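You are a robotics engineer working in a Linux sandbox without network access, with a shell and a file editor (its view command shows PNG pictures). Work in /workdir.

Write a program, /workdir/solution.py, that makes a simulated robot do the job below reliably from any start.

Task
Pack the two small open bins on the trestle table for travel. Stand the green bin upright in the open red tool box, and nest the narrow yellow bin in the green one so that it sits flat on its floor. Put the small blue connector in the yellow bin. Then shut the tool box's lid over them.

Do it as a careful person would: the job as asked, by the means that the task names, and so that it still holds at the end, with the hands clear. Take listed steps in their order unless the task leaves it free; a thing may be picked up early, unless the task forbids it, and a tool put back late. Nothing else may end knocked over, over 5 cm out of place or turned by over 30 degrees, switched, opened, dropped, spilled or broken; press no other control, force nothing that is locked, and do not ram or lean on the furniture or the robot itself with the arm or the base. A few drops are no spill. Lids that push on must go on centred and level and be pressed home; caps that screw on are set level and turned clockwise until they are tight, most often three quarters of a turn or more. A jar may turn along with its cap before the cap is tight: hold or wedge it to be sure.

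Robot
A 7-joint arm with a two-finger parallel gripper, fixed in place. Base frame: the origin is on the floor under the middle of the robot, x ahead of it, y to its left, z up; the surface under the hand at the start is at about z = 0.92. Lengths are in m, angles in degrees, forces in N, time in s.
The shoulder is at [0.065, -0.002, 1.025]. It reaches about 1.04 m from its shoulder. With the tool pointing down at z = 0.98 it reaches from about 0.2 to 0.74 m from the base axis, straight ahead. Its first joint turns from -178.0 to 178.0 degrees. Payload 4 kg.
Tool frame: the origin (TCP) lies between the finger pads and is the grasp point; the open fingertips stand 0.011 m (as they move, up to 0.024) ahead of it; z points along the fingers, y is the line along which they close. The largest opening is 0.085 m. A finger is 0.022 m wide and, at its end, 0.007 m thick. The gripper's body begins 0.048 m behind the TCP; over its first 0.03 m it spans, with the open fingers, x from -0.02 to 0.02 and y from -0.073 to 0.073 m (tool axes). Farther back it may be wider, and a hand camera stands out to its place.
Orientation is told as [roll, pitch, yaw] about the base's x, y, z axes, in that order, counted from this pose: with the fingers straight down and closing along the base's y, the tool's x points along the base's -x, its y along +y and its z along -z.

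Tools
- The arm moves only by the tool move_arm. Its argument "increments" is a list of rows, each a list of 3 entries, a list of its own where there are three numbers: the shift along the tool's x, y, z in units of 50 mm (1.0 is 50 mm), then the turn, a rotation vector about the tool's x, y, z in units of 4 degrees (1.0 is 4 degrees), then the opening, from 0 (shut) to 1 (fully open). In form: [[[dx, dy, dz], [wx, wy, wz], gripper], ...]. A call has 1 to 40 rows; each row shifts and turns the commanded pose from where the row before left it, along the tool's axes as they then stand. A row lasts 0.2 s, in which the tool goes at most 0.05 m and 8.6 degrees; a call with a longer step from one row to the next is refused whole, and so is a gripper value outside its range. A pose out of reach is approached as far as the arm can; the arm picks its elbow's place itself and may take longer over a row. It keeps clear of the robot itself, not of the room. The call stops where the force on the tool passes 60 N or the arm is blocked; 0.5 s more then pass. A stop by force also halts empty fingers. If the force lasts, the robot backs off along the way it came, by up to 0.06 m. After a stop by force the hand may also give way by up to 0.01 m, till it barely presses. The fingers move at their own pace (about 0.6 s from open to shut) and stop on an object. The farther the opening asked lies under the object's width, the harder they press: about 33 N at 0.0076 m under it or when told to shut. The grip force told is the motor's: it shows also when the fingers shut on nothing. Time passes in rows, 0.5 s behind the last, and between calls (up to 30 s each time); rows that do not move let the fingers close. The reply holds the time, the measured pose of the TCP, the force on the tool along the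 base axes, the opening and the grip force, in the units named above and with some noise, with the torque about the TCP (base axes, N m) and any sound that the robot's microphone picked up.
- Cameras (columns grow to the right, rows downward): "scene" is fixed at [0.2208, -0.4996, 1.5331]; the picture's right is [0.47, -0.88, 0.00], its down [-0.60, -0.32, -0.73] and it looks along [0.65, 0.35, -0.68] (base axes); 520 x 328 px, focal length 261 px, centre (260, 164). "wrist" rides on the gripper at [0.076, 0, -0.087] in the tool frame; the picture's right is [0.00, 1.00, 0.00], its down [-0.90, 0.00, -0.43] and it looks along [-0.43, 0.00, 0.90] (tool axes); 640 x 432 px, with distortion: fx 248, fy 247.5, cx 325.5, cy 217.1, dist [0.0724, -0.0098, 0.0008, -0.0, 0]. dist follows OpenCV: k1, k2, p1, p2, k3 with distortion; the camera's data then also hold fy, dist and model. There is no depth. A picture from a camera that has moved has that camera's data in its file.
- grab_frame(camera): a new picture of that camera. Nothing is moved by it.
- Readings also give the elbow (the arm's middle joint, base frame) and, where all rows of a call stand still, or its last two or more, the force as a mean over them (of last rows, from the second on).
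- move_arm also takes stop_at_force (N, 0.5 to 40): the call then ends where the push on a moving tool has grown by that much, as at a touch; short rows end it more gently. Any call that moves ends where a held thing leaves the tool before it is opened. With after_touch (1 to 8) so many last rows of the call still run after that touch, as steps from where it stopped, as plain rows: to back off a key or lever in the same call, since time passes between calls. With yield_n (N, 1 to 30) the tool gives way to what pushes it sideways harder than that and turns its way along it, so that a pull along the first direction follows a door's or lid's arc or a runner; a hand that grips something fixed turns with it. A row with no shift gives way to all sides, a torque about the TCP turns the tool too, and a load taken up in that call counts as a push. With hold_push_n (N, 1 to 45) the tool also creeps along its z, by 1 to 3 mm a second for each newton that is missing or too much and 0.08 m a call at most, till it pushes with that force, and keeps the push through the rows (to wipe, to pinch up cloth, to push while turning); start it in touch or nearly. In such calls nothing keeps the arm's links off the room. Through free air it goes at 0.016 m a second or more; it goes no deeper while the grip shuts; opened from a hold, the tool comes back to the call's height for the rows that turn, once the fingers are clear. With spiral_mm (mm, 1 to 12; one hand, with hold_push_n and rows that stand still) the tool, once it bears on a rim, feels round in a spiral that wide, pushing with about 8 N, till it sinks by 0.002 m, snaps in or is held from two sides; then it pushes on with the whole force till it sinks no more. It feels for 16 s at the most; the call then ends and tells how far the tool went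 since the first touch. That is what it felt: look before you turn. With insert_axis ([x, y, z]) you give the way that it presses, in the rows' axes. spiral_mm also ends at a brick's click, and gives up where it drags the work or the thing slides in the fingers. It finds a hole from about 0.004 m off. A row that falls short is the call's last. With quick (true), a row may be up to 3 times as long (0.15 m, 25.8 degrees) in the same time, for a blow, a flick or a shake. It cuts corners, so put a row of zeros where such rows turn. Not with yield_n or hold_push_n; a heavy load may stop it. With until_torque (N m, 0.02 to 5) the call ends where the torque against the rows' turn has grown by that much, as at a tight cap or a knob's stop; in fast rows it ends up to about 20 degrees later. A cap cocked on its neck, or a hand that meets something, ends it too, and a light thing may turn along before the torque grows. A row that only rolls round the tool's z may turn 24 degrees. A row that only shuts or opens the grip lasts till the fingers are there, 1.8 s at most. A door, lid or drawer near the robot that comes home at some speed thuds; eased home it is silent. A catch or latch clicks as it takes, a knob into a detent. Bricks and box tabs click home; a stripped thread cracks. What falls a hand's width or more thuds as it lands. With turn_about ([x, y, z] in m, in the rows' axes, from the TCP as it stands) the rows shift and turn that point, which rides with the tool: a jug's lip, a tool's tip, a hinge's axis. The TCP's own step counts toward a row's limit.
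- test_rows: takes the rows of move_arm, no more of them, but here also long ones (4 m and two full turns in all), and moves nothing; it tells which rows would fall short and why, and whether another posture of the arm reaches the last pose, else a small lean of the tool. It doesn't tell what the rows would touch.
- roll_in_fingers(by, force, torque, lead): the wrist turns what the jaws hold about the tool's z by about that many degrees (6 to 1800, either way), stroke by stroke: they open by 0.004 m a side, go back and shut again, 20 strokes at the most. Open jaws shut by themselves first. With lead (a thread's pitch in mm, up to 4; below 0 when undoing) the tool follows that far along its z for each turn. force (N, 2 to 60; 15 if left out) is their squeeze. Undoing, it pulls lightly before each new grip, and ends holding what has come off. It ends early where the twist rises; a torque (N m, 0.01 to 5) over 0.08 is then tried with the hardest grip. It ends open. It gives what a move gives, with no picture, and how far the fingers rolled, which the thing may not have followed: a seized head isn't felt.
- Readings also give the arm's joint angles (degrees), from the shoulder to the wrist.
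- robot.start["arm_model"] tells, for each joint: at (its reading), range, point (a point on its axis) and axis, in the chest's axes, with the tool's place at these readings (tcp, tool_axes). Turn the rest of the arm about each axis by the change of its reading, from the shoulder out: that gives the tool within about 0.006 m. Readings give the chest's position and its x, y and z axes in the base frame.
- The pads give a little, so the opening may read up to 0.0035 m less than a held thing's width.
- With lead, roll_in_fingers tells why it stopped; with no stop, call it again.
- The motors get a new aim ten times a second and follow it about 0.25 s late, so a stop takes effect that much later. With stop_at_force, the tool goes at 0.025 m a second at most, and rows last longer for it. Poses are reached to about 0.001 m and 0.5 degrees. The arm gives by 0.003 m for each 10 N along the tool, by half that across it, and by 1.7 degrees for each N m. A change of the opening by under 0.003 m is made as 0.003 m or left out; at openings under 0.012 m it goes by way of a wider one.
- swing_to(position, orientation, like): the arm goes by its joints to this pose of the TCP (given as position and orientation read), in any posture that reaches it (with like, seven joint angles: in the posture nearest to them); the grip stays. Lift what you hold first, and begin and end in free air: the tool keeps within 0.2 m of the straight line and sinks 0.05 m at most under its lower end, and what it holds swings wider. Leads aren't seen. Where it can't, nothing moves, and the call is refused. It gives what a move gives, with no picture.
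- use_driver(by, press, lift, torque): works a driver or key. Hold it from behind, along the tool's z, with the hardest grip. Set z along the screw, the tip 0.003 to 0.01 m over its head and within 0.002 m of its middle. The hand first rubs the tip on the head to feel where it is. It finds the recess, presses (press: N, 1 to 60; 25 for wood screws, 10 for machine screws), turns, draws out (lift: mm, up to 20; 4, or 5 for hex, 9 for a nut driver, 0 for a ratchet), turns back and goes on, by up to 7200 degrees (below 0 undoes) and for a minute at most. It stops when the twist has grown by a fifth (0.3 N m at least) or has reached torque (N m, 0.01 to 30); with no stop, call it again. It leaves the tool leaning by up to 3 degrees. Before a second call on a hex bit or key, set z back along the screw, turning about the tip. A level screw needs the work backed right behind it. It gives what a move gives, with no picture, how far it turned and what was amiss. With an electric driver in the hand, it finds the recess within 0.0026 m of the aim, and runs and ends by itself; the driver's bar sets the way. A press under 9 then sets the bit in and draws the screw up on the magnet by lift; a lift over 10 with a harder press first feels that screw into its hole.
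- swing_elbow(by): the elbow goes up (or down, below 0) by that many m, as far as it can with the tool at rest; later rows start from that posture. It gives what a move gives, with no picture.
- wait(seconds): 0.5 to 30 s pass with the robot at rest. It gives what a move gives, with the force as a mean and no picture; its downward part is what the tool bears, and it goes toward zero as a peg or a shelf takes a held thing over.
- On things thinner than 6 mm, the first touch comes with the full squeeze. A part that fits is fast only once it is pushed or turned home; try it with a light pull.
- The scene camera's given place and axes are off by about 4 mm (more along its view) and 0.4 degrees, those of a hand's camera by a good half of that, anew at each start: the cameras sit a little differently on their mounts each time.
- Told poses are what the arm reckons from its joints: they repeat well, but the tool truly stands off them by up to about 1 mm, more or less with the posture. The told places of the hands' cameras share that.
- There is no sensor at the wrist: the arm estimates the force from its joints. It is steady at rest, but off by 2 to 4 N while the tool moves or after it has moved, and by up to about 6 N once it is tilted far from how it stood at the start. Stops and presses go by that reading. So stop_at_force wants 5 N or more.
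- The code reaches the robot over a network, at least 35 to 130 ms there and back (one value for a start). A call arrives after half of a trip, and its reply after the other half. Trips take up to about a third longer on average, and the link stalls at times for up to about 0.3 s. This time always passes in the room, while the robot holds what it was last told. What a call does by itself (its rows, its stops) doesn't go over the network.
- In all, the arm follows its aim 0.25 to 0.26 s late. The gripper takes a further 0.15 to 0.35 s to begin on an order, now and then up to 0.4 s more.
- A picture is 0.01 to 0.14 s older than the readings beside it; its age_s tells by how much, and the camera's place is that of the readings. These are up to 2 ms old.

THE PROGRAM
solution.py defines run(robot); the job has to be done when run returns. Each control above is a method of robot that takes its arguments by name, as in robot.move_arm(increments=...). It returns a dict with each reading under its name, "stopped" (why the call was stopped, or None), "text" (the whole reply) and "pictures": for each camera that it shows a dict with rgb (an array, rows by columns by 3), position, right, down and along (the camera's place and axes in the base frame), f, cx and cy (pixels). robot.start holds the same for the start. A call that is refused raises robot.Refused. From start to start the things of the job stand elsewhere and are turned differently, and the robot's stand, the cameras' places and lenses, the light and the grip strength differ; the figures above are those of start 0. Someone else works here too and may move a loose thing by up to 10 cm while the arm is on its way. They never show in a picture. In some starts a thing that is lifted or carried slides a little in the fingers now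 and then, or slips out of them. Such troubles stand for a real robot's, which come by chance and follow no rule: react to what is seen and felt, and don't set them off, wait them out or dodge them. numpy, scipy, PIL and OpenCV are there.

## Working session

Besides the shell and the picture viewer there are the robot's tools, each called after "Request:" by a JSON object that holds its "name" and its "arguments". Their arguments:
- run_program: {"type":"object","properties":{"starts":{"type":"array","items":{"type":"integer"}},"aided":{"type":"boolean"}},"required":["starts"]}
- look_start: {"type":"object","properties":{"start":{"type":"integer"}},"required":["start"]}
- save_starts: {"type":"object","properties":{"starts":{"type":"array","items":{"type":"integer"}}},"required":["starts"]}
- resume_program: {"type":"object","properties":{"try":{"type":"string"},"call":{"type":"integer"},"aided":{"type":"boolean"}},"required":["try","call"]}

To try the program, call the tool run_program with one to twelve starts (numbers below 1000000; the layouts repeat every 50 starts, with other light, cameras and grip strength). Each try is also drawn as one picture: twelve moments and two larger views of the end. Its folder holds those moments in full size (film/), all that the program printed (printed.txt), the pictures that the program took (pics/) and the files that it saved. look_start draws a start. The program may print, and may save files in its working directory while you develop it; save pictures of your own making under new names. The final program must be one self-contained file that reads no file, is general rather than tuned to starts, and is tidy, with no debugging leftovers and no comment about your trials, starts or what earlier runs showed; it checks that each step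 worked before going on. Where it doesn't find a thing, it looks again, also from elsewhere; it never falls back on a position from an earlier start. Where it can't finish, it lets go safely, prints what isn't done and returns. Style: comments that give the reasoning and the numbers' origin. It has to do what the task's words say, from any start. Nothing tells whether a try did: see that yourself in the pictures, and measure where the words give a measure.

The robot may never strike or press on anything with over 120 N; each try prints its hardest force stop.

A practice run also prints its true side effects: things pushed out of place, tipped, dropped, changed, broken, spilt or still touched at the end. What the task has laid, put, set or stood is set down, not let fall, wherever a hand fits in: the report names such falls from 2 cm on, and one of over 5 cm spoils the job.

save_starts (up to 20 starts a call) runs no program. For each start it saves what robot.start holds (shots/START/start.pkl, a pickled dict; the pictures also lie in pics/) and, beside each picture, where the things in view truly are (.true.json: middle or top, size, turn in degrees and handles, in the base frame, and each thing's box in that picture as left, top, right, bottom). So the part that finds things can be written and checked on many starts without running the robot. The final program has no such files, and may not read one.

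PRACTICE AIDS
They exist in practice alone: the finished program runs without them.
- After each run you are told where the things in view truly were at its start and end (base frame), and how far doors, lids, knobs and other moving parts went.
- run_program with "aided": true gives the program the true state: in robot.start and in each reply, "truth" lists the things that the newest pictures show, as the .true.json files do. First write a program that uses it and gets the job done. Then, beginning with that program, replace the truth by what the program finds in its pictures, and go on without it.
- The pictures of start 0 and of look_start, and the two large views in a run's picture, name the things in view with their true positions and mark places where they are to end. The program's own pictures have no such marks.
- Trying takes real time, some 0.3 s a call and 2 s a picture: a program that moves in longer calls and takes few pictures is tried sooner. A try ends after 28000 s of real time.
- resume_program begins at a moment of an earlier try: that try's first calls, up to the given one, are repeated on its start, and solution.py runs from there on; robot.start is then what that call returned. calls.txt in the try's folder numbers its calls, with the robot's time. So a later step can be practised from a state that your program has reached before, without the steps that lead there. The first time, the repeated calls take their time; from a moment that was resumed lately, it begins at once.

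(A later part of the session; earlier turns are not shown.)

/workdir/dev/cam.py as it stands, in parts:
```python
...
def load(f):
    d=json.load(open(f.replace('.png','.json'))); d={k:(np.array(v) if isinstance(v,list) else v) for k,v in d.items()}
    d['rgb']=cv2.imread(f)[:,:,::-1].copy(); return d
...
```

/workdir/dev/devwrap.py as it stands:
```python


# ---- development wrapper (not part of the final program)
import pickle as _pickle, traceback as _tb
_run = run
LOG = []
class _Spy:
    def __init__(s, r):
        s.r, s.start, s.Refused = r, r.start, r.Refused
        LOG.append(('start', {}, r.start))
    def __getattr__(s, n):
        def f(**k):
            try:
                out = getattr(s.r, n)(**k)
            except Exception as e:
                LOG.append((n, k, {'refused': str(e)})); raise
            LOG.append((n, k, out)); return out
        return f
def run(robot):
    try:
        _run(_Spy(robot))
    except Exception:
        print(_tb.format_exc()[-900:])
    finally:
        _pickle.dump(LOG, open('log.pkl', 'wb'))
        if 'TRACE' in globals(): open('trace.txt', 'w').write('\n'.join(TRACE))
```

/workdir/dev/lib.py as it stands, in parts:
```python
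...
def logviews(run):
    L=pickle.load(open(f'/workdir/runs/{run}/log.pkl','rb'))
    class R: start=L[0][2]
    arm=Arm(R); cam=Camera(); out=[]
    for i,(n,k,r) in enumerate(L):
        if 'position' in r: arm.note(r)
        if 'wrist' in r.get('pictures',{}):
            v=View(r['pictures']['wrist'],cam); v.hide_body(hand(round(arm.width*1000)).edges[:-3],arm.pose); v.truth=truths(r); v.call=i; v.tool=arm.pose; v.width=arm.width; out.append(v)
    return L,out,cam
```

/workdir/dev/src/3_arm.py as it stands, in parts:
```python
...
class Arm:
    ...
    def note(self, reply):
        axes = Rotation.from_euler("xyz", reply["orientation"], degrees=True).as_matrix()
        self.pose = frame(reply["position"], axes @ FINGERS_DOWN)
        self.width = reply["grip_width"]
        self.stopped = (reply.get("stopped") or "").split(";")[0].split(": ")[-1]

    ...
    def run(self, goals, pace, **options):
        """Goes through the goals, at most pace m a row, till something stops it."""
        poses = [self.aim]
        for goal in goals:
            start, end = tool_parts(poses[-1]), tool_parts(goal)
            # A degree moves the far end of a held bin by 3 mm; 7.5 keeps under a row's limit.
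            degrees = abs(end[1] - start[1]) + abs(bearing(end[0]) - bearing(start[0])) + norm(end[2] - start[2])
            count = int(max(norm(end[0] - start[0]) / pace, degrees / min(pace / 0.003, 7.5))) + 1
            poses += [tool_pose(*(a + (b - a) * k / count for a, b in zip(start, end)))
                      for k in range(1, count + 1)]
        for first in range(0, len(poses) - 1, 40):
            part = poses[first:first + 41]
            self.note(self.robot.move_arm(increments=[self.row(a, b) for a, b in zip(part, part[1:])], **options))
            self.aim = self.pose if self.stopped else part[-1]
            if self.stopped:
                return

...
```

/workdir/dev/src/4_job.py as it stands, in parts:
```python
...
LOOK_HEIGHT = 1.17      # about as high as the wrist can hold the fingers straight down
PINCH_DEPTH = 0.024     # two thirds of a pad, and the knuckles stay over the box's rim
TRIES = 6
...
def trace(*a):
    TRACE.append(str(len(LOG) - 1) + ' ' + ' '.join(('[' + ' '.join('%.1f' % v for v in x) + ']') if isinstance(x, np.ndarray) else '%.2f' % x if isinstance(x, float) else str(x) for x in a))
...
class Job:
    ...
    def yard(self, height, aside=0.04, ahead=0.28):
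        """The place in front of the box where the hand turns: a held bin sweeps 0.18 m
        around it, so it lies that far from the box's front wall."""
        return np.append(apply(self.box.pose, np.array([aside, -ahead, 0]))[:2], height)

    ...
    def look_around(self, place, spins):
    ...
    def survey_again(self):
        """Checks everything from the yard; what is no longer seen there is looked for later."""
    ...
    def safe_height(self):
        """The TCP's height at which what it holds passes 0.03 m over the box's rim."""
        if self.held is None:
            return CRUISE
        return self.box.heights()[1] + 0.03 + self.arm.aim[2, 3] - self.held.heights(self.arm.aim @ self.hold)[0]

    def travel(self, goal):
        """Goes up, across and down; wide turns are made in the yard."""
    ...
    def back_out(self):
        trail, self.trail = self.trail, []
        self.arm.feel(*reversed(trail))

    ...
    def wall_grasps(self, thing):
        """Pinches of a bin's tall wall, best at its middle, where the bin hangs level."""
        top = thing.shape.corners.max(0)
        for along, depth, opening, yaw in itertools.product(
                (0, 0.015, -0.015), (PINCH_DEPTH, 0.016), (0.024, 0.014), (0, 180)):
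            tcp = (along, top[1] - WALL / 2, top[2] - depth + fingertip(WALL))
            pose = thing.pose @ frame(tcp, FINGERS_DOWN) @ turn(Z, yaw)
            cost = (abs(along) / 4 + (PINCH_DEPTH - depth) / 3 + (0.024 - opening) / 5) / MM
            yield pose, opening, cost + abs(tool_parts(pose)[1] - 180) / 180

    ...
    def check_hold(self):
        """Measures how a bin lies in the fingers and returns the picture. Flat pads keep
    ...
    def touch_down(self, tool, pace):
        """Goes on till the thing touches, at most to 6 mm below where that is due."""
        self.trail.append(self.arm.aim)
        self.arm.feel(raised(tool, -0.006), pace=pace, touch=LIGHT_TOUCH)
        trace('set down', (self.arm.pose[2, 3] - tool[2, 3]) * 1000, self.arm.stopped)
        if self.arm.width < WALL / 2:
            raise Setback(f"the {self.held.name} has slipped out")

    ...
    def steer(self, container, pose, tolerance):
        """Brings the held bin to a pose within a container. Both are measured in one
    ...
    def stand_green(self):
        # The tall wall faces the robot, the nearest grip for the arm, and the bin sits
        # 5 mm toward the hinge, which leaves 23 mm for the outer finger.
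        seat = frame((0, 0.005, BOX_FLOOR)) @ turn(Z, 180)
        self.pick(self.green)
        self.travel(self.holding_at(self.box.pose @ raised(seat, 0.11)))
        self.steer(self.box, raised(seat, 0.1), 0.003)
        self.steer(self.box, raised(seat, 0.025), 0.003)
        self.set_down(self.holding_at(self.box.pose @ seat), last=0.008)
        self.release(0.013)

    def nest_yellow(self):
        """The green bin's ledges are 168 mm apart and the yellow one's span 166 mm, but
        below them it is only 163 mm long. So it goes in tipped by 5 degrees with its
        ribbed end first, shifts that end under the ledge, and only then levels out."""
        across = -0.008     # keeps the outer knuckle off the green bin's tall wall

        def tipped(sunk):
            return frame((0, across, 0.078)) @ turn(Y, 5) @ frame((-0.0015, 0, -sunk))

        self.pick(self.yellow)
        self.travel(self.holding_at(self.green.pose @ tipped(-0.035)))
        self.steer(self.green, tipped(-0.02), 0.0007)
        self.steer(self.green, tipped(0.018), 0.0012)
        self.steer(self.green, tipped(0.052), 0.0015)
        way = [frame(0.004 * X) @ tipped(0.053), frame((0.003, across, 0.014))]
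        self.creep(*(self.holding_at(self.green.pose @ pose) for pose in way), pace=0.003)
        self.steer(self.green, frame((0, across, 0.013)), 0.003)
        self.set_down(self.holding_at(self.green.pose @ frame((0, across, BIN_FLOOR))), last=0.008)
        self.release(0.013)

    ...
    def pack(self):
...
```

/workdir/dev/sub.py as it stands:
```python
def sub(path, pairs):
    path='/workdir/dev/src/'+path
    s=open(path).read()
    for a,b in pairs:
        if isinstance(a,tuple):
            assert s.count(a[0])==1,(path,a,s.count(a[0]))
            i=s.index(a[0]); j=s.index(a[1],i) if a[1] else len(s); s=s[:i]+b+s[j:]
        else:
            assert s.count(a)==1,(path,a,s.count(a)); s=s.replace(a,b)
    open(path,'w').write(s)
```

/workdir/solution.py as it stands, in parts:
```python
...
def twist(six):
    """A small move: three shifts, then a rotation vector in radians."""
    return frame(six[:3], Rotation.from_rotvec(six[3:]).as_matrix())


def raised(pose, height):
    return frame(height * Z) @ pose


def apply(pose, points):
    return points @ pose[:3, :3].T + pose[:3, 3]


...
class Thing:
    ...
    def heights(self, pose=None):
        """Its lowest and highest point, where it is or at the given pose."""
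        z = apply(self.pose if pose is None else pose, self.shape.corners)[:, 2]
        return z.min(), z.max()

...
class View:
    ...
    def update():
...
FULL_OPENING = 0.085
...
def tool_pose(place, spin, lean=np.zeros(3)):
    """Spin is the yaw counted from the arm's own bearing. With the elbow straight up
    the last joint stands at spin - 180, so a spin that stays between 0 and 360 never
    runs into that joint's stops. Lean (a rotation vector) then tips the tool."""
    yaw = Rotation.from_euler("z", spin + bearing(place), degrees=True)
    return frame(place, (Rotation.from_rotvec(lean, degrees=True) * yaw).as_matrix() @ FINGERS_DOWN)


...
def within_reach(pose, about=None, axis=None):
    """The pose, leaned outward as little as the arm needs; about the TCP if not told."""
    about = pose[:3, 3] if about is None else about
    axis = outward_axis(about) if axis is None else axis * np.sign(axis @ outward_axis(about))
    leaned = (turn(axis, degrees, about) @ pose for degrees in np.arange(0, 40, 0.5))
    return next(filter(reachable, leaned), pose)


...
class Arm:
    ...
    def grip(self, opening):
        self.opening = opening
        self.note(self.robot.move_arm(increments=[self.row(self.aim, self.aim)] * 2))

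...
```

Request:
{"name": "run_program", "arguments": {"starts": [14,15,16,17]}}

```text
start 14: the program ran to its end; ended at 238 s after 110 calls; force stops 0; side effects: none; picture: runs/012_start14/film.png
truly, at the start (base frame, m): parts bin middle [0.352, -0.021, 0.96], turned 2.0 degrees; red tool box inside top [0.68, -0.1, 0.927], turned -90.0 degrees; parts bin middle [0.381, -0.206, 0.947], turned 179.0 degrees; battery connector middle [0.483, 0.002, 0.932], turned 57.0 degrees; red tool box lid middle [0.828, -0.1, 1.105], turned to 100.0 degrees (shut 0.0, open 100.0); red tool box latch middle [0.57, -0.235, 0.994], turned to 80.0 degrees (shut 0.0, open 80.0); hexacopter fourth motor middle [0.274, 0.261, 1.044], turned to 0.0 degrees (shut 0.0, open 360.0); hexacopter fifth motor middle [0.629, 0.152, 1.039], turned to 0.0 degrees (shut 0.0, open 360.0); red tool box middle [0.67, -0.1, 0.964], turned -90.0 degrees; far right folding arm middle [0.606, 0.213, 1.195], turned to -0.0 degrees (shut 0.0, open 72.0); right folding arm middle [0.331, 0.305, 1.193], turned to -0.0 degrees (shut 0.0, open 70.0); battery lead middle [0.321, -0.369, 0.93], turned -90.0 degrees; satellite antenna middle [0.44, -0.4, 0.949], turned -90.0 degrees
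truly, at the end (base frame, m): red tool box lid middle [0.678, -0.1, 1.036], turned to -0.0 degrees (shut 0.0, open 100.0); red tool box latch middle [0.57, -0.235, 0.994], turned to 80.0 degrees (shut 0.0, open 80.0); satellite antenna middle [0.44, -0.4, 0.949], turned -90.0 degrees; battery lead middle [0.321, -0.369, 0.93], turned -90.0 degrees; red tool box middle [0.67, -0.1, 0.964], turned -90.0 degrees; hexacopter fifth motor middle [0.629, 0.152, 1.039], turned to 0.0 degrees (shut 0.0, open 360.0); far right folding arm middle [0.606, 0.213, 1.195], turned to -0.0 degrees (shut 0.0, open 72.0); hexacopter fourth motor middle [0.274, 0.261, 1.044], turned to 0.0 degrees (shut 0.0, open 360.0)
truly, parts that move: red tool box lid turns from 0 (shut) to 100 (open) degrees: 100 at the start, -0 to 100 on the way, -0 at the end; red tool box latch turns from 0 (shut) to 80 (open) degrees: 80 at the start, 80 to 80 on the way, 80 at the end; hexacopter fourth motor turns from 0 (shut) to 360 (open) degrees: 0 at the start, 0 to 0 on the way, 0 at the end; hexacopter fifth motor turns from 0 (shut) to 360 (open) degrees: 0 at the start, 0 to 0 on the way, 0 at the end; far right folding arm turns from 0 (shut) to 72 (open) degrees: -0 at the start, -0 to -0 on the way, -0 at the end; right folding arm turns from 0 (shut) to 70 (open) degrees: -0 at the start, -0 to -0 on the way, -0 at the end; flat blue case latch turns from 0 (shut) to 80 (open) degrees: -0 at the start, -0 to -0 on the way, -0 at the end; far left folding arm turns from 0 (shut) to 64 (open) degrees: -0 at the start, -0 to -0 on the way, -0 at the end
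Trying again: the held thing left the tool.
Done.

start 15: the program ran to its end; ended at 256 s after 126 calls; force stops 0; side effects: none; picture: runs/012_start15/film.png
truly, at the start (base frame, m): parts bin middle [0.448, -0.024, 0.96], turned 1.0 degrees; red tool box inside top [0.68, -0.1, 0.927], turned -90.0 degrees; parts bin middle [0.369, -0.214, 0.947], turned -39.0 degrees; battery connector middle [0.564, -0.426, 0.932], turned -152.0 degrees; red tool box lid middle [0.828, -0.1, 1.105], turned to 100.0 degrees (shut 0.0, open 100.0); red tool box latch middle [0.57, -0.235, 0.994], turned to 80.0 degrees (shut 0.0, open 80.0); red tool box middle [0.67, -0.1, 0.964], turned -90.0 degrees; hexacopter fifth motor middle [0.629, 0.152, 1.039], turned to 0.0 degrees (shut 0.0, open 360.0); satellite antenna middle [0.44, -0.4, 0.949], turned -90.0 degrees; far right folding arm middle [0.606, 0.213, 1.195], turned to -0.0 degrees (shut 0.0, open 72.0); battery lead middle [0.321, -0.369, 0.93], turned -90.0 degrees; hexacopter fourth motor middle [0.274, 0.261, 1.044], turned to 0.0 degrees (shut 0.0, open 360.0); right folding arm middle [0.331, 0.305, 1.193], turned to -0.0 degrees (shut 0.0, open 70.0)
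truly, at the end (base frame, m): red tool box lid middle [0.678, -0.1, 1.036], turned to -0.0 degrees (shut 0.0, open 100.0); red tool box latch middle [0.57, -0.235, 0.994], turned to 80.0 degrees (shut 0.0, open 80.0); satellite antenna middle [0.44, -0.4, 0.949], turned -90.0 degrees; battery lead middle [0.321, -0.369, 0.93], turned -90.0 degrees; red tool box middle [0.67, -0.1, 0.964], turned -90.0 degrees; far right folding arm middle [0.606, 0.213, 1.195], turned to -0.0 degrees (shut 0.0, open 72.0); hexacopter fourth motor middle [0.274, 0.261, 1.044], turned to 0.0 degrees (shut 0.0, open 360.0)
truly, parts that move: red tool box lid turns from 0 (shut) to 100 (open) degrees: 100 at the start, -0 to 100 on the way, -0 at the end; red tool box latch turns from 0 (shut) to 80 (open) degrees: 80 at the start, 80 to 80 on the way, 80 at the end; hexacopter fifth motor turns from 0 (shut) to 360 (open) degrees: 0 at the start, 0 to 0 on the way, 0 at the end; far right folding arm turns from 0 (shut) to 72 (open) degrees: -0 at the start, -0 to -0 on the way, -0 at the end; hexacopter fourth motor turns from 0 (shut) to 360 (open) degrees: 0 at the start, 0 to 0 on the way, 0 at the end; right folding arm turns from 0 (shut) to 70 (open) degrees: -0 at the start, -0 to -0 on the way, -0 at the end; far left folding arm turns from 0 (shut) to 64 (open) degrees: -0 at the start, -0 to -0 on the way, -0 at the end
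Trying again: the held thing left the tool.
Done.

start 16: the program ran to its end; ended at 270 s after 133 calls; force stops 0; side effects: none; picture: runs/012_start16/film.png
truly, at the start (base frame, m): parts bin middle [0.379, 0.019, 0.96], turned -17.0 degrees; red tool box inside top [0.68, -0.1, 0.927], turned -90.0 degrees; parts bin middle [0.455, -0.216, 0.947], turned 133.0 degrees; battery connector middle [0.633, -0.421, 0.932], turned 27.0 degrees; red tool box lid middle [0.828, -0.1, 1.105], turned to 100.0 degrees (shut 0.0, open 100.0); red tool box latch middle [0.57, -0.235, 0.994], turned to 80.0 degrees (shut 0.0, open 80.0); red tool box middle [0.67, -0.1, 0.964], turned -90.0 degrees; hexacopter fifth motor middle [0.629, 0.152, 1.039], turned to 0.0 degrees (shut 0.0, open 360.0); far right folding arm middle [0.606, 0.213, 1.195], turned to -0.0 degrees (shut 0.0, open 72.0); satellite antenna middle [0.44, -0.4, 0.949], turned -90.0 degrees; battery lead middle [0.321, -0.369, 0.93], turned -90.0 degrees; hexacopter fourth motor middle [0.274, 0.261, 1.044], turned to 0.0 degrees (shut 0.0, open 360.0); right folding arm middle [0.331, 0.305, 1.193], turned to -0.0 degrees (shut 0.0, open 70.0)
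truly, at the end (base frame, m): red tool box lid middle [0.678, -0.1, 1.036], turned to -0.0 degrees (shut 0.0, open 100.0); red tool box latch middle [0.57, -0.235, 0.994], turned to 80.0 degrees (shut 0.0, open 80.0); satellite antenna middle [0.44, -0.4, 0.949], turned -90.0 degrees; battery lead middle [0.321, -0.369, 0.93], turned -90.0 degrees; red tool box middle [0.67, -0.1, 0.964], turned -90.0 degrees; far right folding arm middle [0.606, 0.213, 1.195], turned to -0.0 degrees (shut 0.0, open 72.0); hexacopter fourth motor middle [0.274, 0.261, 1.044], turned to 0.0 degrees (shut 0.0, open 360.0)
truly, parts that move: red tool box lid turns from 0 (shut) to 100 (open) degrees: 100 at the start, -0 to 100 on the way, -0 at the end; red tool box latch turns from 0 (shut) to 80 (open) degrees: 80 at the start, 80 to 80 on the way, 80 at the end; hexacopter fifth motor turns from 0 (shut) to 360 (open) degrees: 0 at the start, 0 to 0 on the way, 0 at the end; far right folding arm turns from 0 (shut) to 72 (open) degrees: -0 at the start, -0 to -0 on the way, -0 at the end; hexacopter fourth motor turns from 0 (shut) to 360 (open) degrees: 0 at the start, 0 to 0 on the way, 0 at the end; right folding arm turns from 0 (shut) to 70 (open) degrees: -0 at the start, -0 to -0 on the way, -0 at the end; flat blue case latch turns from 0 (shut) to 80 (open) degrees: -0 at the start, -0 to -0 on the way, -0 at the end; hexacopter sixth motor turns from 0 (shut) to 360 (open) degrees: 0 at the start, 0 to 0 on the way, 0 at the end
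Trying again: the held thing left the tool.
Trying again: the held thing left the tool.
Done.

start 17: the program ran to its end; ended at 211 s after 97 calls; force stops 0; side effects: none; picture: runs/012_start17/film.png
truly, at the start (base frame, m): parts bin middle [0.42, 0.046, 0.96], turned -24.0 degrees; red tool box inside top [0.68, -0.05, 0.927], turned -90.0 degrees; parts bin middle [0.351, -0.153, 0.947], turned -167.0 degrees; battery connector middle [0.487, -0.228, 0.932], turned -179.0 degrees; red tool box lid middle [0.828, -0.05, 1.105], turned to 100.0 degrees (shut 0.0, open 100.0); red tool box latch middle [0.57, -0.185, 0.994], turned to 80.0 degrees (shut 0.0, open 80.0); battery lead middle [0.321, -0.319, 0.93], turned -90.0 degrees; red tool box middle [0.67, -0.05, 0.964], turned -90.0 degrees; satellite antenna middle [0.44, -0.35, 0.949], turned -90.0 degrees; hexacopter fifth motor middle [0.629, 0.202, 1.039], turned to 0.0 degrees (shut 0.0, open 360.0); hexacopter fourth motor middle [0.274, 0.311, 1.044], turned to 0.0 degrees (shut 0.0, open 360.0); right folding arm middle [0.331, 0.355, 1.193], turned to -0.0 degrees (shut 0.0, open 70.0)
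truly, at the end (base frame, m): red tool box lid middle [0.678, -0.05, 1.036], turned to -0.0 degrees (shut 0.0, open 100.0); red tool box latch middle [0.57, -0.185, 0.994], turned to 80.0 degrees (shut 0.0, open 80.0); satellite antenna middle [0.44, -0.35, 0.949], turned -90.0 degrees; battery lead middle [0.321, -0.319, 0.93], turned -90.0 degrees; red tool box middle [0.67, -0.05, 0.964], turned -90.0 degrees; hexacopter fifth motor middle [0.629, 0.202, 1.039], turned to 0.0 degrees (shut 0.0, open 360.0); far right folding arm middle [0.606, 0.263, 1.195], turned to -0.0 degrees (shut 0.0, open 72.0); hexacopter fourth motor middle [0.274, 0.311, 1.044], turned to 0.0 degrees (shut 0.0, open 360.0); right folding arm middle [0.331, 0.355, 1.193], turned to -0.0 degrees (shut 0.0, open 70.0)
truly, parts that move: red tool box lid turns from 0 (shut) to 100 (open) degrees: 100 at the start, -0 to 100 on the way, -0 at the end; red tool box latch turns from 0 (shut) to 80 (open) degrees: 80 at the start, 80 to 80 on the way, 80 at the end; hexacopter fifth motor turns from 0 (shut) to 360 (open) degrees: 0 at the start, 0 to 0 on the way, 0 at the end; hexacopter fourth motor turns from 0 (shut) to 360 (open) degrees: 0 at the start, 0 to 0 on the way, 0 at the end; right folding arm turns from 0 (shut) to 70 (open) degrees: -0 at the start, -0 to -0 on the way, -0 at the end; far right folding arm turns from 0 (shut) to 72 (open) degrees: -0 at the start, -0 to -0 on the way, -0 at the end; far left folding arm turns from 0 (shut) to 64 (open) degrees: -0 at the start, -0 to -0 on the way, -0 at the end; hexacopter sixth motor turns from 0 (shut) to 360 (open) degrees: 0 at the start, 0 to 0 on the way, 0 at the end
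Done.
```

View /workdir/runs/012_start16/film.png

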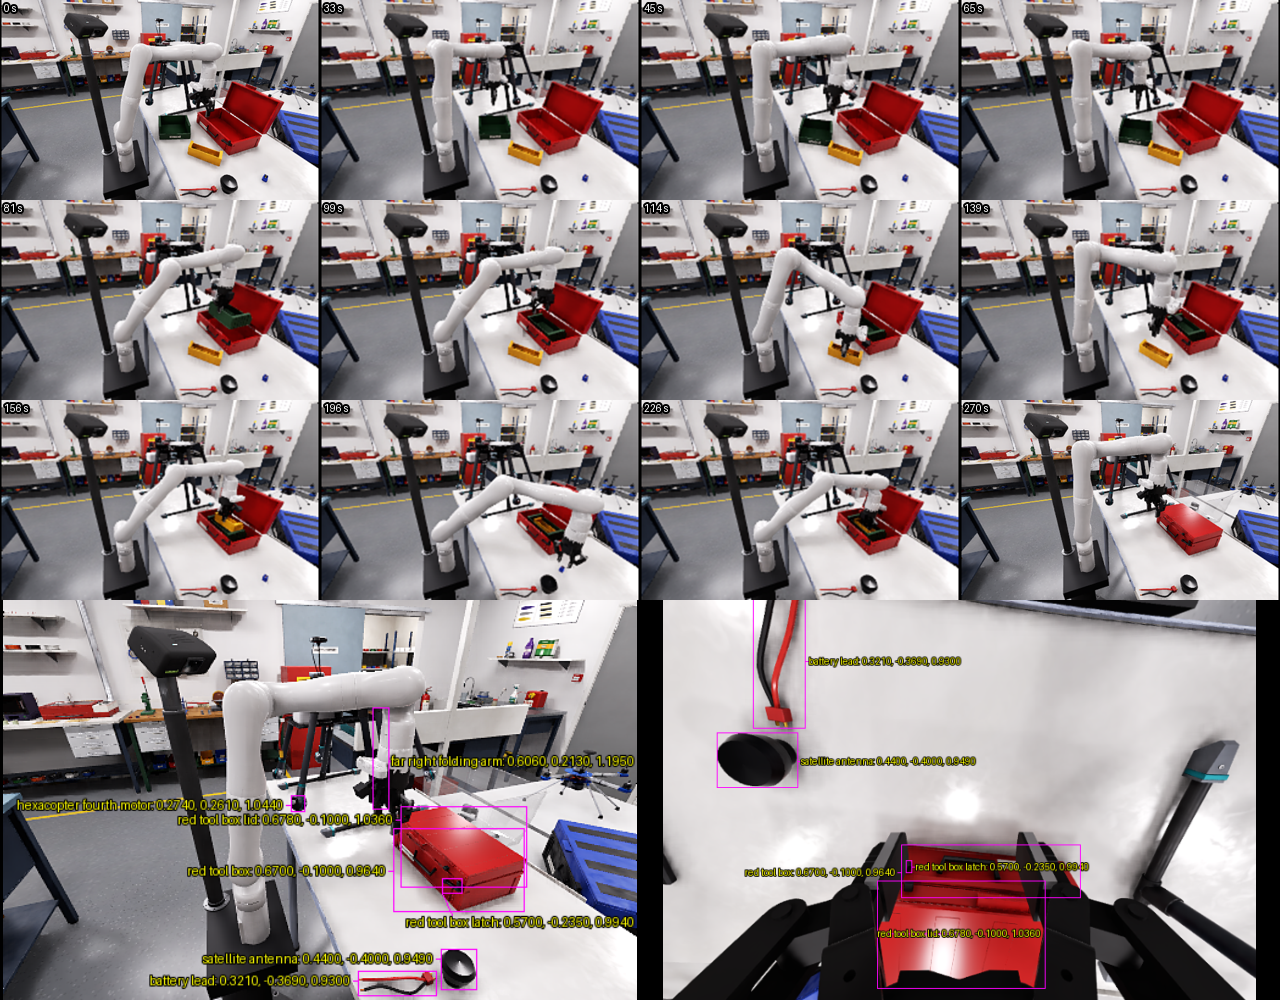

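```bash
cd /workdir/dev; cat lib.py; ls ../runs/012_start16 ../runs/012_start16/film; ls ../runs/012_start16/pics | head -5; python - <<'EOF'
import pickle,glob
from lib import *
# list all slips & slides in run 011 with truth after
for d in sorted(glob.glob('/workdir/runs/0[01]*_start*')):
    try: L=pickle.load(open(d+'/log.pkl','rb'))
    except: continue
    for i,(n,k,r) in enumerate(L):
        if r.get('stopped') and 'left the tool' in r['stopped']:
            print(d.split('/')[-1],i,r['position'],r['orientation'],r['time'],r['text'][-200:].replace('\n',' | ') if 0 else '', len(k.get('increments',[])))
EOF
```

```text
import copy,time,pickle,json,sys,os,glob
os.environ.setdefault('OMP_NUM_THREADS','1'); os.environ.setdefault('OPENBLAS_NUM_THREADS','1')
exec(''.join(open(f).read() for f in sorted(glob.glob('/workdir/dev/src/*.py'))))
np.set_printoptions(suppress=True,precision=2,linewidth=170)
def truths(r):
    th={}
    for t in r.get('truth') or []:
        n=t['name']
        if n=='parts bin': n='green' if sorted(t['size'])[1]>0.1 else 'yellow'
        th[{'battery connector':'plug','red tool box':'box','red tool box lid':'lid','red tool box inside':'inside'}.get(n,n)]=t
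    return th
def overlay(view,things,s=1.5,lab=False):
    im=(255*(np.clip(view.rgb,0,255)/255)**.65)[:,:,::-1].astype(np.uint8)
    if lab: im=np.array([(0,0,0),(200,200,200),(0,0,255),(0,220,255),(0,160,0),(255,0,0),(120,60,120)],np.uint8)[view.label]
    im=cv2.resize(im,None,fx=s,fy=s,interpolation=cv2.INTER_CUBIC)
    things=[t for t in things if t.pose is not None]
    for t in things:
        p,f,n,_,c=find_edges(view,t,[o for o in things if o is not t],3)
        b=copy.copy(view); b.rgb=np.random.RandomState(0).rand(*view.rgb.shape).astype(np.float32)*1e5; b.label=np.full_like(view.label,t.colour)
        for u,v in view.pixels(apply(inv(view.pose)@t.pose,find_edges(b,t,[o for o in things if o is not t],8)[0])): cv2.circle(im,(int((u+.5)*s),int((v+.5)*s)),1,(255,60,0),-1)
        uv=view.pixels(apply(inv(view.pose)@t.pose,p))
        for (u,v),m in zip(uv,np.abs(((uv-f)*n).sum(1))): cv2.circle(im,(int((u+.5)*s),int((v+.5)*s)),1,(255,255,0) if m<1 else (255,0,255),-1)
    return im
def grid(ims,n,out='/workdir/dev/c.png'):
    ims=[cv2.resize(i,ims[0].shape[1::-1]) for i in ims]
    while len(ims)%n: ims.append(ims[0]*0)
    cv2.imwrite(out,np.vstack([np.hstack(ims[k:k+n]) for k in range(0,len(ims),n)]))
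def logviews(run):
    L=pickle.load(open(f'/workdir/runs/{run}/log.pkl','rb'))
    class R: start=L[0][2]
    arm=Arm(R); cam=Camera(); out=[]
    for i,(n,k,r) in enumerate(L):
        if 'position' in r: arm.note(r)
        if 'wrist' in r.get('pictures',{}):
            v=View(r['pictures']['wrist'],cam); v.hide_body(hand(round(arm.width*1000)).edges[:-3],arm.pose); v.truth=truths(r); v.call=i; v.tool=arm.pose; v.width=arm.width; out.append(v)
    return L,out,cam
../runs/012_start16:
calls.txt
film
film.png
pics
printed.txt
solution.py

../runs/012_start16/film:
00_0s.png
01_33s.png
02_45s.png
03_65s.png
04_81s.png
05_99s.png
06_114s.png
07_139s.png
08_156s.png
09_196s.png
10_226s.png
11_270s.png
000_scene.json
000_scene.png
000_wrist.json
000_wrist.png
003_wrist.jsonTraceback (most recent call last):
  File "<stdin>", line 7, in <module>
ValueError: too many values to unpack (expected 3)
```

```bash
cd /workdir/dev; python - <<'EOF'
import pickle,glob
from lib import *
for d in sorted(glob.glob('/workdir/runs/0[01]*_start*')):
    try: L=pickle.load(open(d+'/log.pkl','rb'))
    except: continue
    if len(L[0])!=3: continue
    tg=0
    for i,(n,k,r) in enumerate(L):
        if 'grip_width' in r and i and 'grip_width' in L[i-1][2] and L[i-1][2]['grip_width']-r['grip_width']>0.005 and r.get('grasp_force',0)>5 and r['grip_width']>0.002: tg=r['time']; pg=r['position']
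        if r.get('stopped') and 'left the tool' in r['stopped']:
            print(d.split('/')[-1],i,r['position'],'dz %.3f'%(r['position'][2]-pg[2]),'dt %.1f'%(r['time']-tg),len(k.get('increments',[])))
EOF
for s in 14 15 16; do grep -n -B1 "left the tool" ../runs/012_start$s/calls.txt | cut -c1-200; done; head -30 ../runs/012_start14/calls.txt | cut -c1-200
```

```text
010_start8 50 [0.419, 0.2159, 1.084] dz 0.108 dt 5.3 31
011_start11 24 [0.4781, 0.1438, 1.1205] dz 0.119 dt 4.1 40
011_start13 23 [0.6123, 0.0028, 1.0577] dz 0.057 dt 14.9 15
011_start5 18 [0.4252, 0.0448, 1.1189] dz 0.118 dt 2.6 35
011_start5 65 [0.401, -0.1429, 1.0951] dz 0.118 dt 3.3 31
011_start7 18 [0.5673, -0.1078, 1.138] dz 0.138 dt 9.7 40
011_start8 18 [0.3918, 0.3465, 1.1181] dz 0.117 dt 2.9 40
011_start8 36 [0.399, 0.2976, 1.119] dz 0.119 dt 3.1 40
011_start9 40 [0.403, -0.1446, 1.0976] dz 0.121 dt 4.5 30
1 3.3 s swing_to
2 5.4 s move_arm
3 5.6 s grab_frame
4 8.5 s move_arm
5 8.6 s grab_frame
6 11.5 s move_arm
7 11.6 s grab_frame
8 15.1 s move_arm
9 15.3 s grab_frame
10 33.2 s move_arm
11 33.4 s grab_frame
12 35.4 s move_arm
13 35.5 s grab_frame
14 38.2 s move_arm
15 39.9 s move_arm
16 40.9 s move_arm
17 41.0 s grab_frame
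18 48.4 s move_arm
19 49.7 s move_arm
20 49.8 s grab_frame
21 53.7 s move_arm
22 53.8 s grab_frame
23 55.4 s move_arm
24 59.1 s move_arm
25 60.7 s move_arm
26 62.6 s move_arm
27 64.0 s move_arm
28 65.8 s move_arm
29 66.0 s grab_frame
30 68.1 s move_arm
```

```bash
cd /workdir/dev; python - <<'EOF'
from sub import sub
sub('4_job.py',[
("PINCH_DEPTH = 0.024     # two thirds of a pad, and the knuckles stay over the box's rim","PINCH_DEPTH = 0.030     # most of a 37.5 mm pad, which keeps a bin from sagging"),
("(PINCH_DEPTH, 0.016), (0.024, 0.014)","(PINCH_DEPTH, 0.022, 0.016), (0.024, 0.014)"),
("(PINCH_DEPTH - depth) / 3 +","(PINCH_DEPTH - depth) / 4 +"),
('''        """The TCP's height at which what it holds passes 0.03 m over the box's rim."""''','''        """The TCP's height at which what it holds passes 0.05 m over the box's rim: it
        then clears the rim even if it has slid to the end of the pads and sags."""'''),
("self.box.heights()[1] + 0.03 +","self.box.heights()[1] + 0.05 +"),
("at most to 6 mm below where that is due.","at most to 0.01 m below where that is due."),
("raised(tool, -0.006), pace=pace","raised(tool, -0.01), pace=pace"),
("raised(seat, 0.11)))\n        self.steer(self.box, raised(seat, 0.1), 0.003)","raised(seat, 0.13)))\n        self.check_hold()\n        self.steer(self.box, raised(seat, 0.1), 0.003)"),
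("across = -0.008 ","across = -0.012 "),
("tipped(-0.035)))\n","tipped(-0.055)))\n        self.check_hold()\n"),
])
EOF
cat > inject.py <<'EOF'

# ---- injected drops (development only)
import zlib as _z
_oi = Job.__init__
def _ni(s, r):
    _oi(s, r); r.__dict__['job'] = s
Job.__init__ = _ni
_og = _Spy.__getattr__
_S = {}
def _ng(s, n):
    f = _og(s, n)
    if n != 'move_arm': return f
    def g(**k):
        job = s.__dict__.get('job')
        if not _S:
            rs = np.random.RandomState((_z.crc32(np.round(s.start['position'], 2).tobytes()) + SEED) % 2**31)
            _S.update(who=WHO[rs.randint(len(WHO))], y=rs.uniform(*YR), done=False)
        if job and job.held and job.held.name.startswith(_S['who']) and not _S['done']:
            pose, rows = job.arm.aim, k['increments']
            for i, r in enumerate(rows):
                pose = pose @ twist(np.r_[np.array(r[0]) * .05, np.radians(4) * np.array(r[1])])
                p = apply(inv(job.box.pose) @ pose @ job.hold, job.held.shape.middle)
                if p[1] > _S['y'] and p[2] > 0.09 and abs(p[0]) < 0.2:
                    _S['done'] = True; trace('INJECT', _S['who'], p * 1000)
                    o = (job.arm.width + 0.012) / FULL_OPENING
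                    z = [[0, 0, 0], [0, 0, 0], o]
                    f(**{**k, 'increments': rows[:i + 1][-40:]})
                    f(increments=[z] * 6)
                    out = dict(f(increments=[z[:2] + [0]] * 2)); out['stopped'] = 'the held thing left the tool'
                    LOG[-3:] = [('move_arm', k, out)]
                    return out
        return f(**k)
    return g
_Spy.__getattr__ = _ng
EOF
cat > build.sh <<'EOF'
#!/bin/bash
# build.sh [python lines that set WHO,YR,SEED and more]
cd /workdir/dev; cat src/*.py devwrap.py > ../solution.py
if [ -n "$1" ]; then cat inject.py >> ../solution.py; echo "$1" >> ../solution.py; fi
python -c "import ast;ast.parse(open('/workdir/solution.py').read())"
EOF
cat > collect.txt <<'EOF'
class _End(Exception): pass
def _rec(s):
    s.arm.grip(0.024); s.held.pose, s.held = None, None
    s.back_out(); s.survey_again()
    for aside, ahead in ((0.04, 0.13),):
        place = s.yard(LOOK_HEIGHT, aside, ahead)
        s.travel(within_reach(tool_pose(place, 270))); s.look_around(place, (270, 180, 90))
    raise SystemError
_or = Job.recover
Job.recover = lambda s: _rec(s) if _S['done'] else _or(s)
def _run(r):
    try: Job(r).pack()
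    except SystemError: pass
EOF
./build.sh "WHO=['green','yellow']; YR=(-0.16,-0.04); SEED=1
$(cat collect.txt)"
```

```text
(no output)
```

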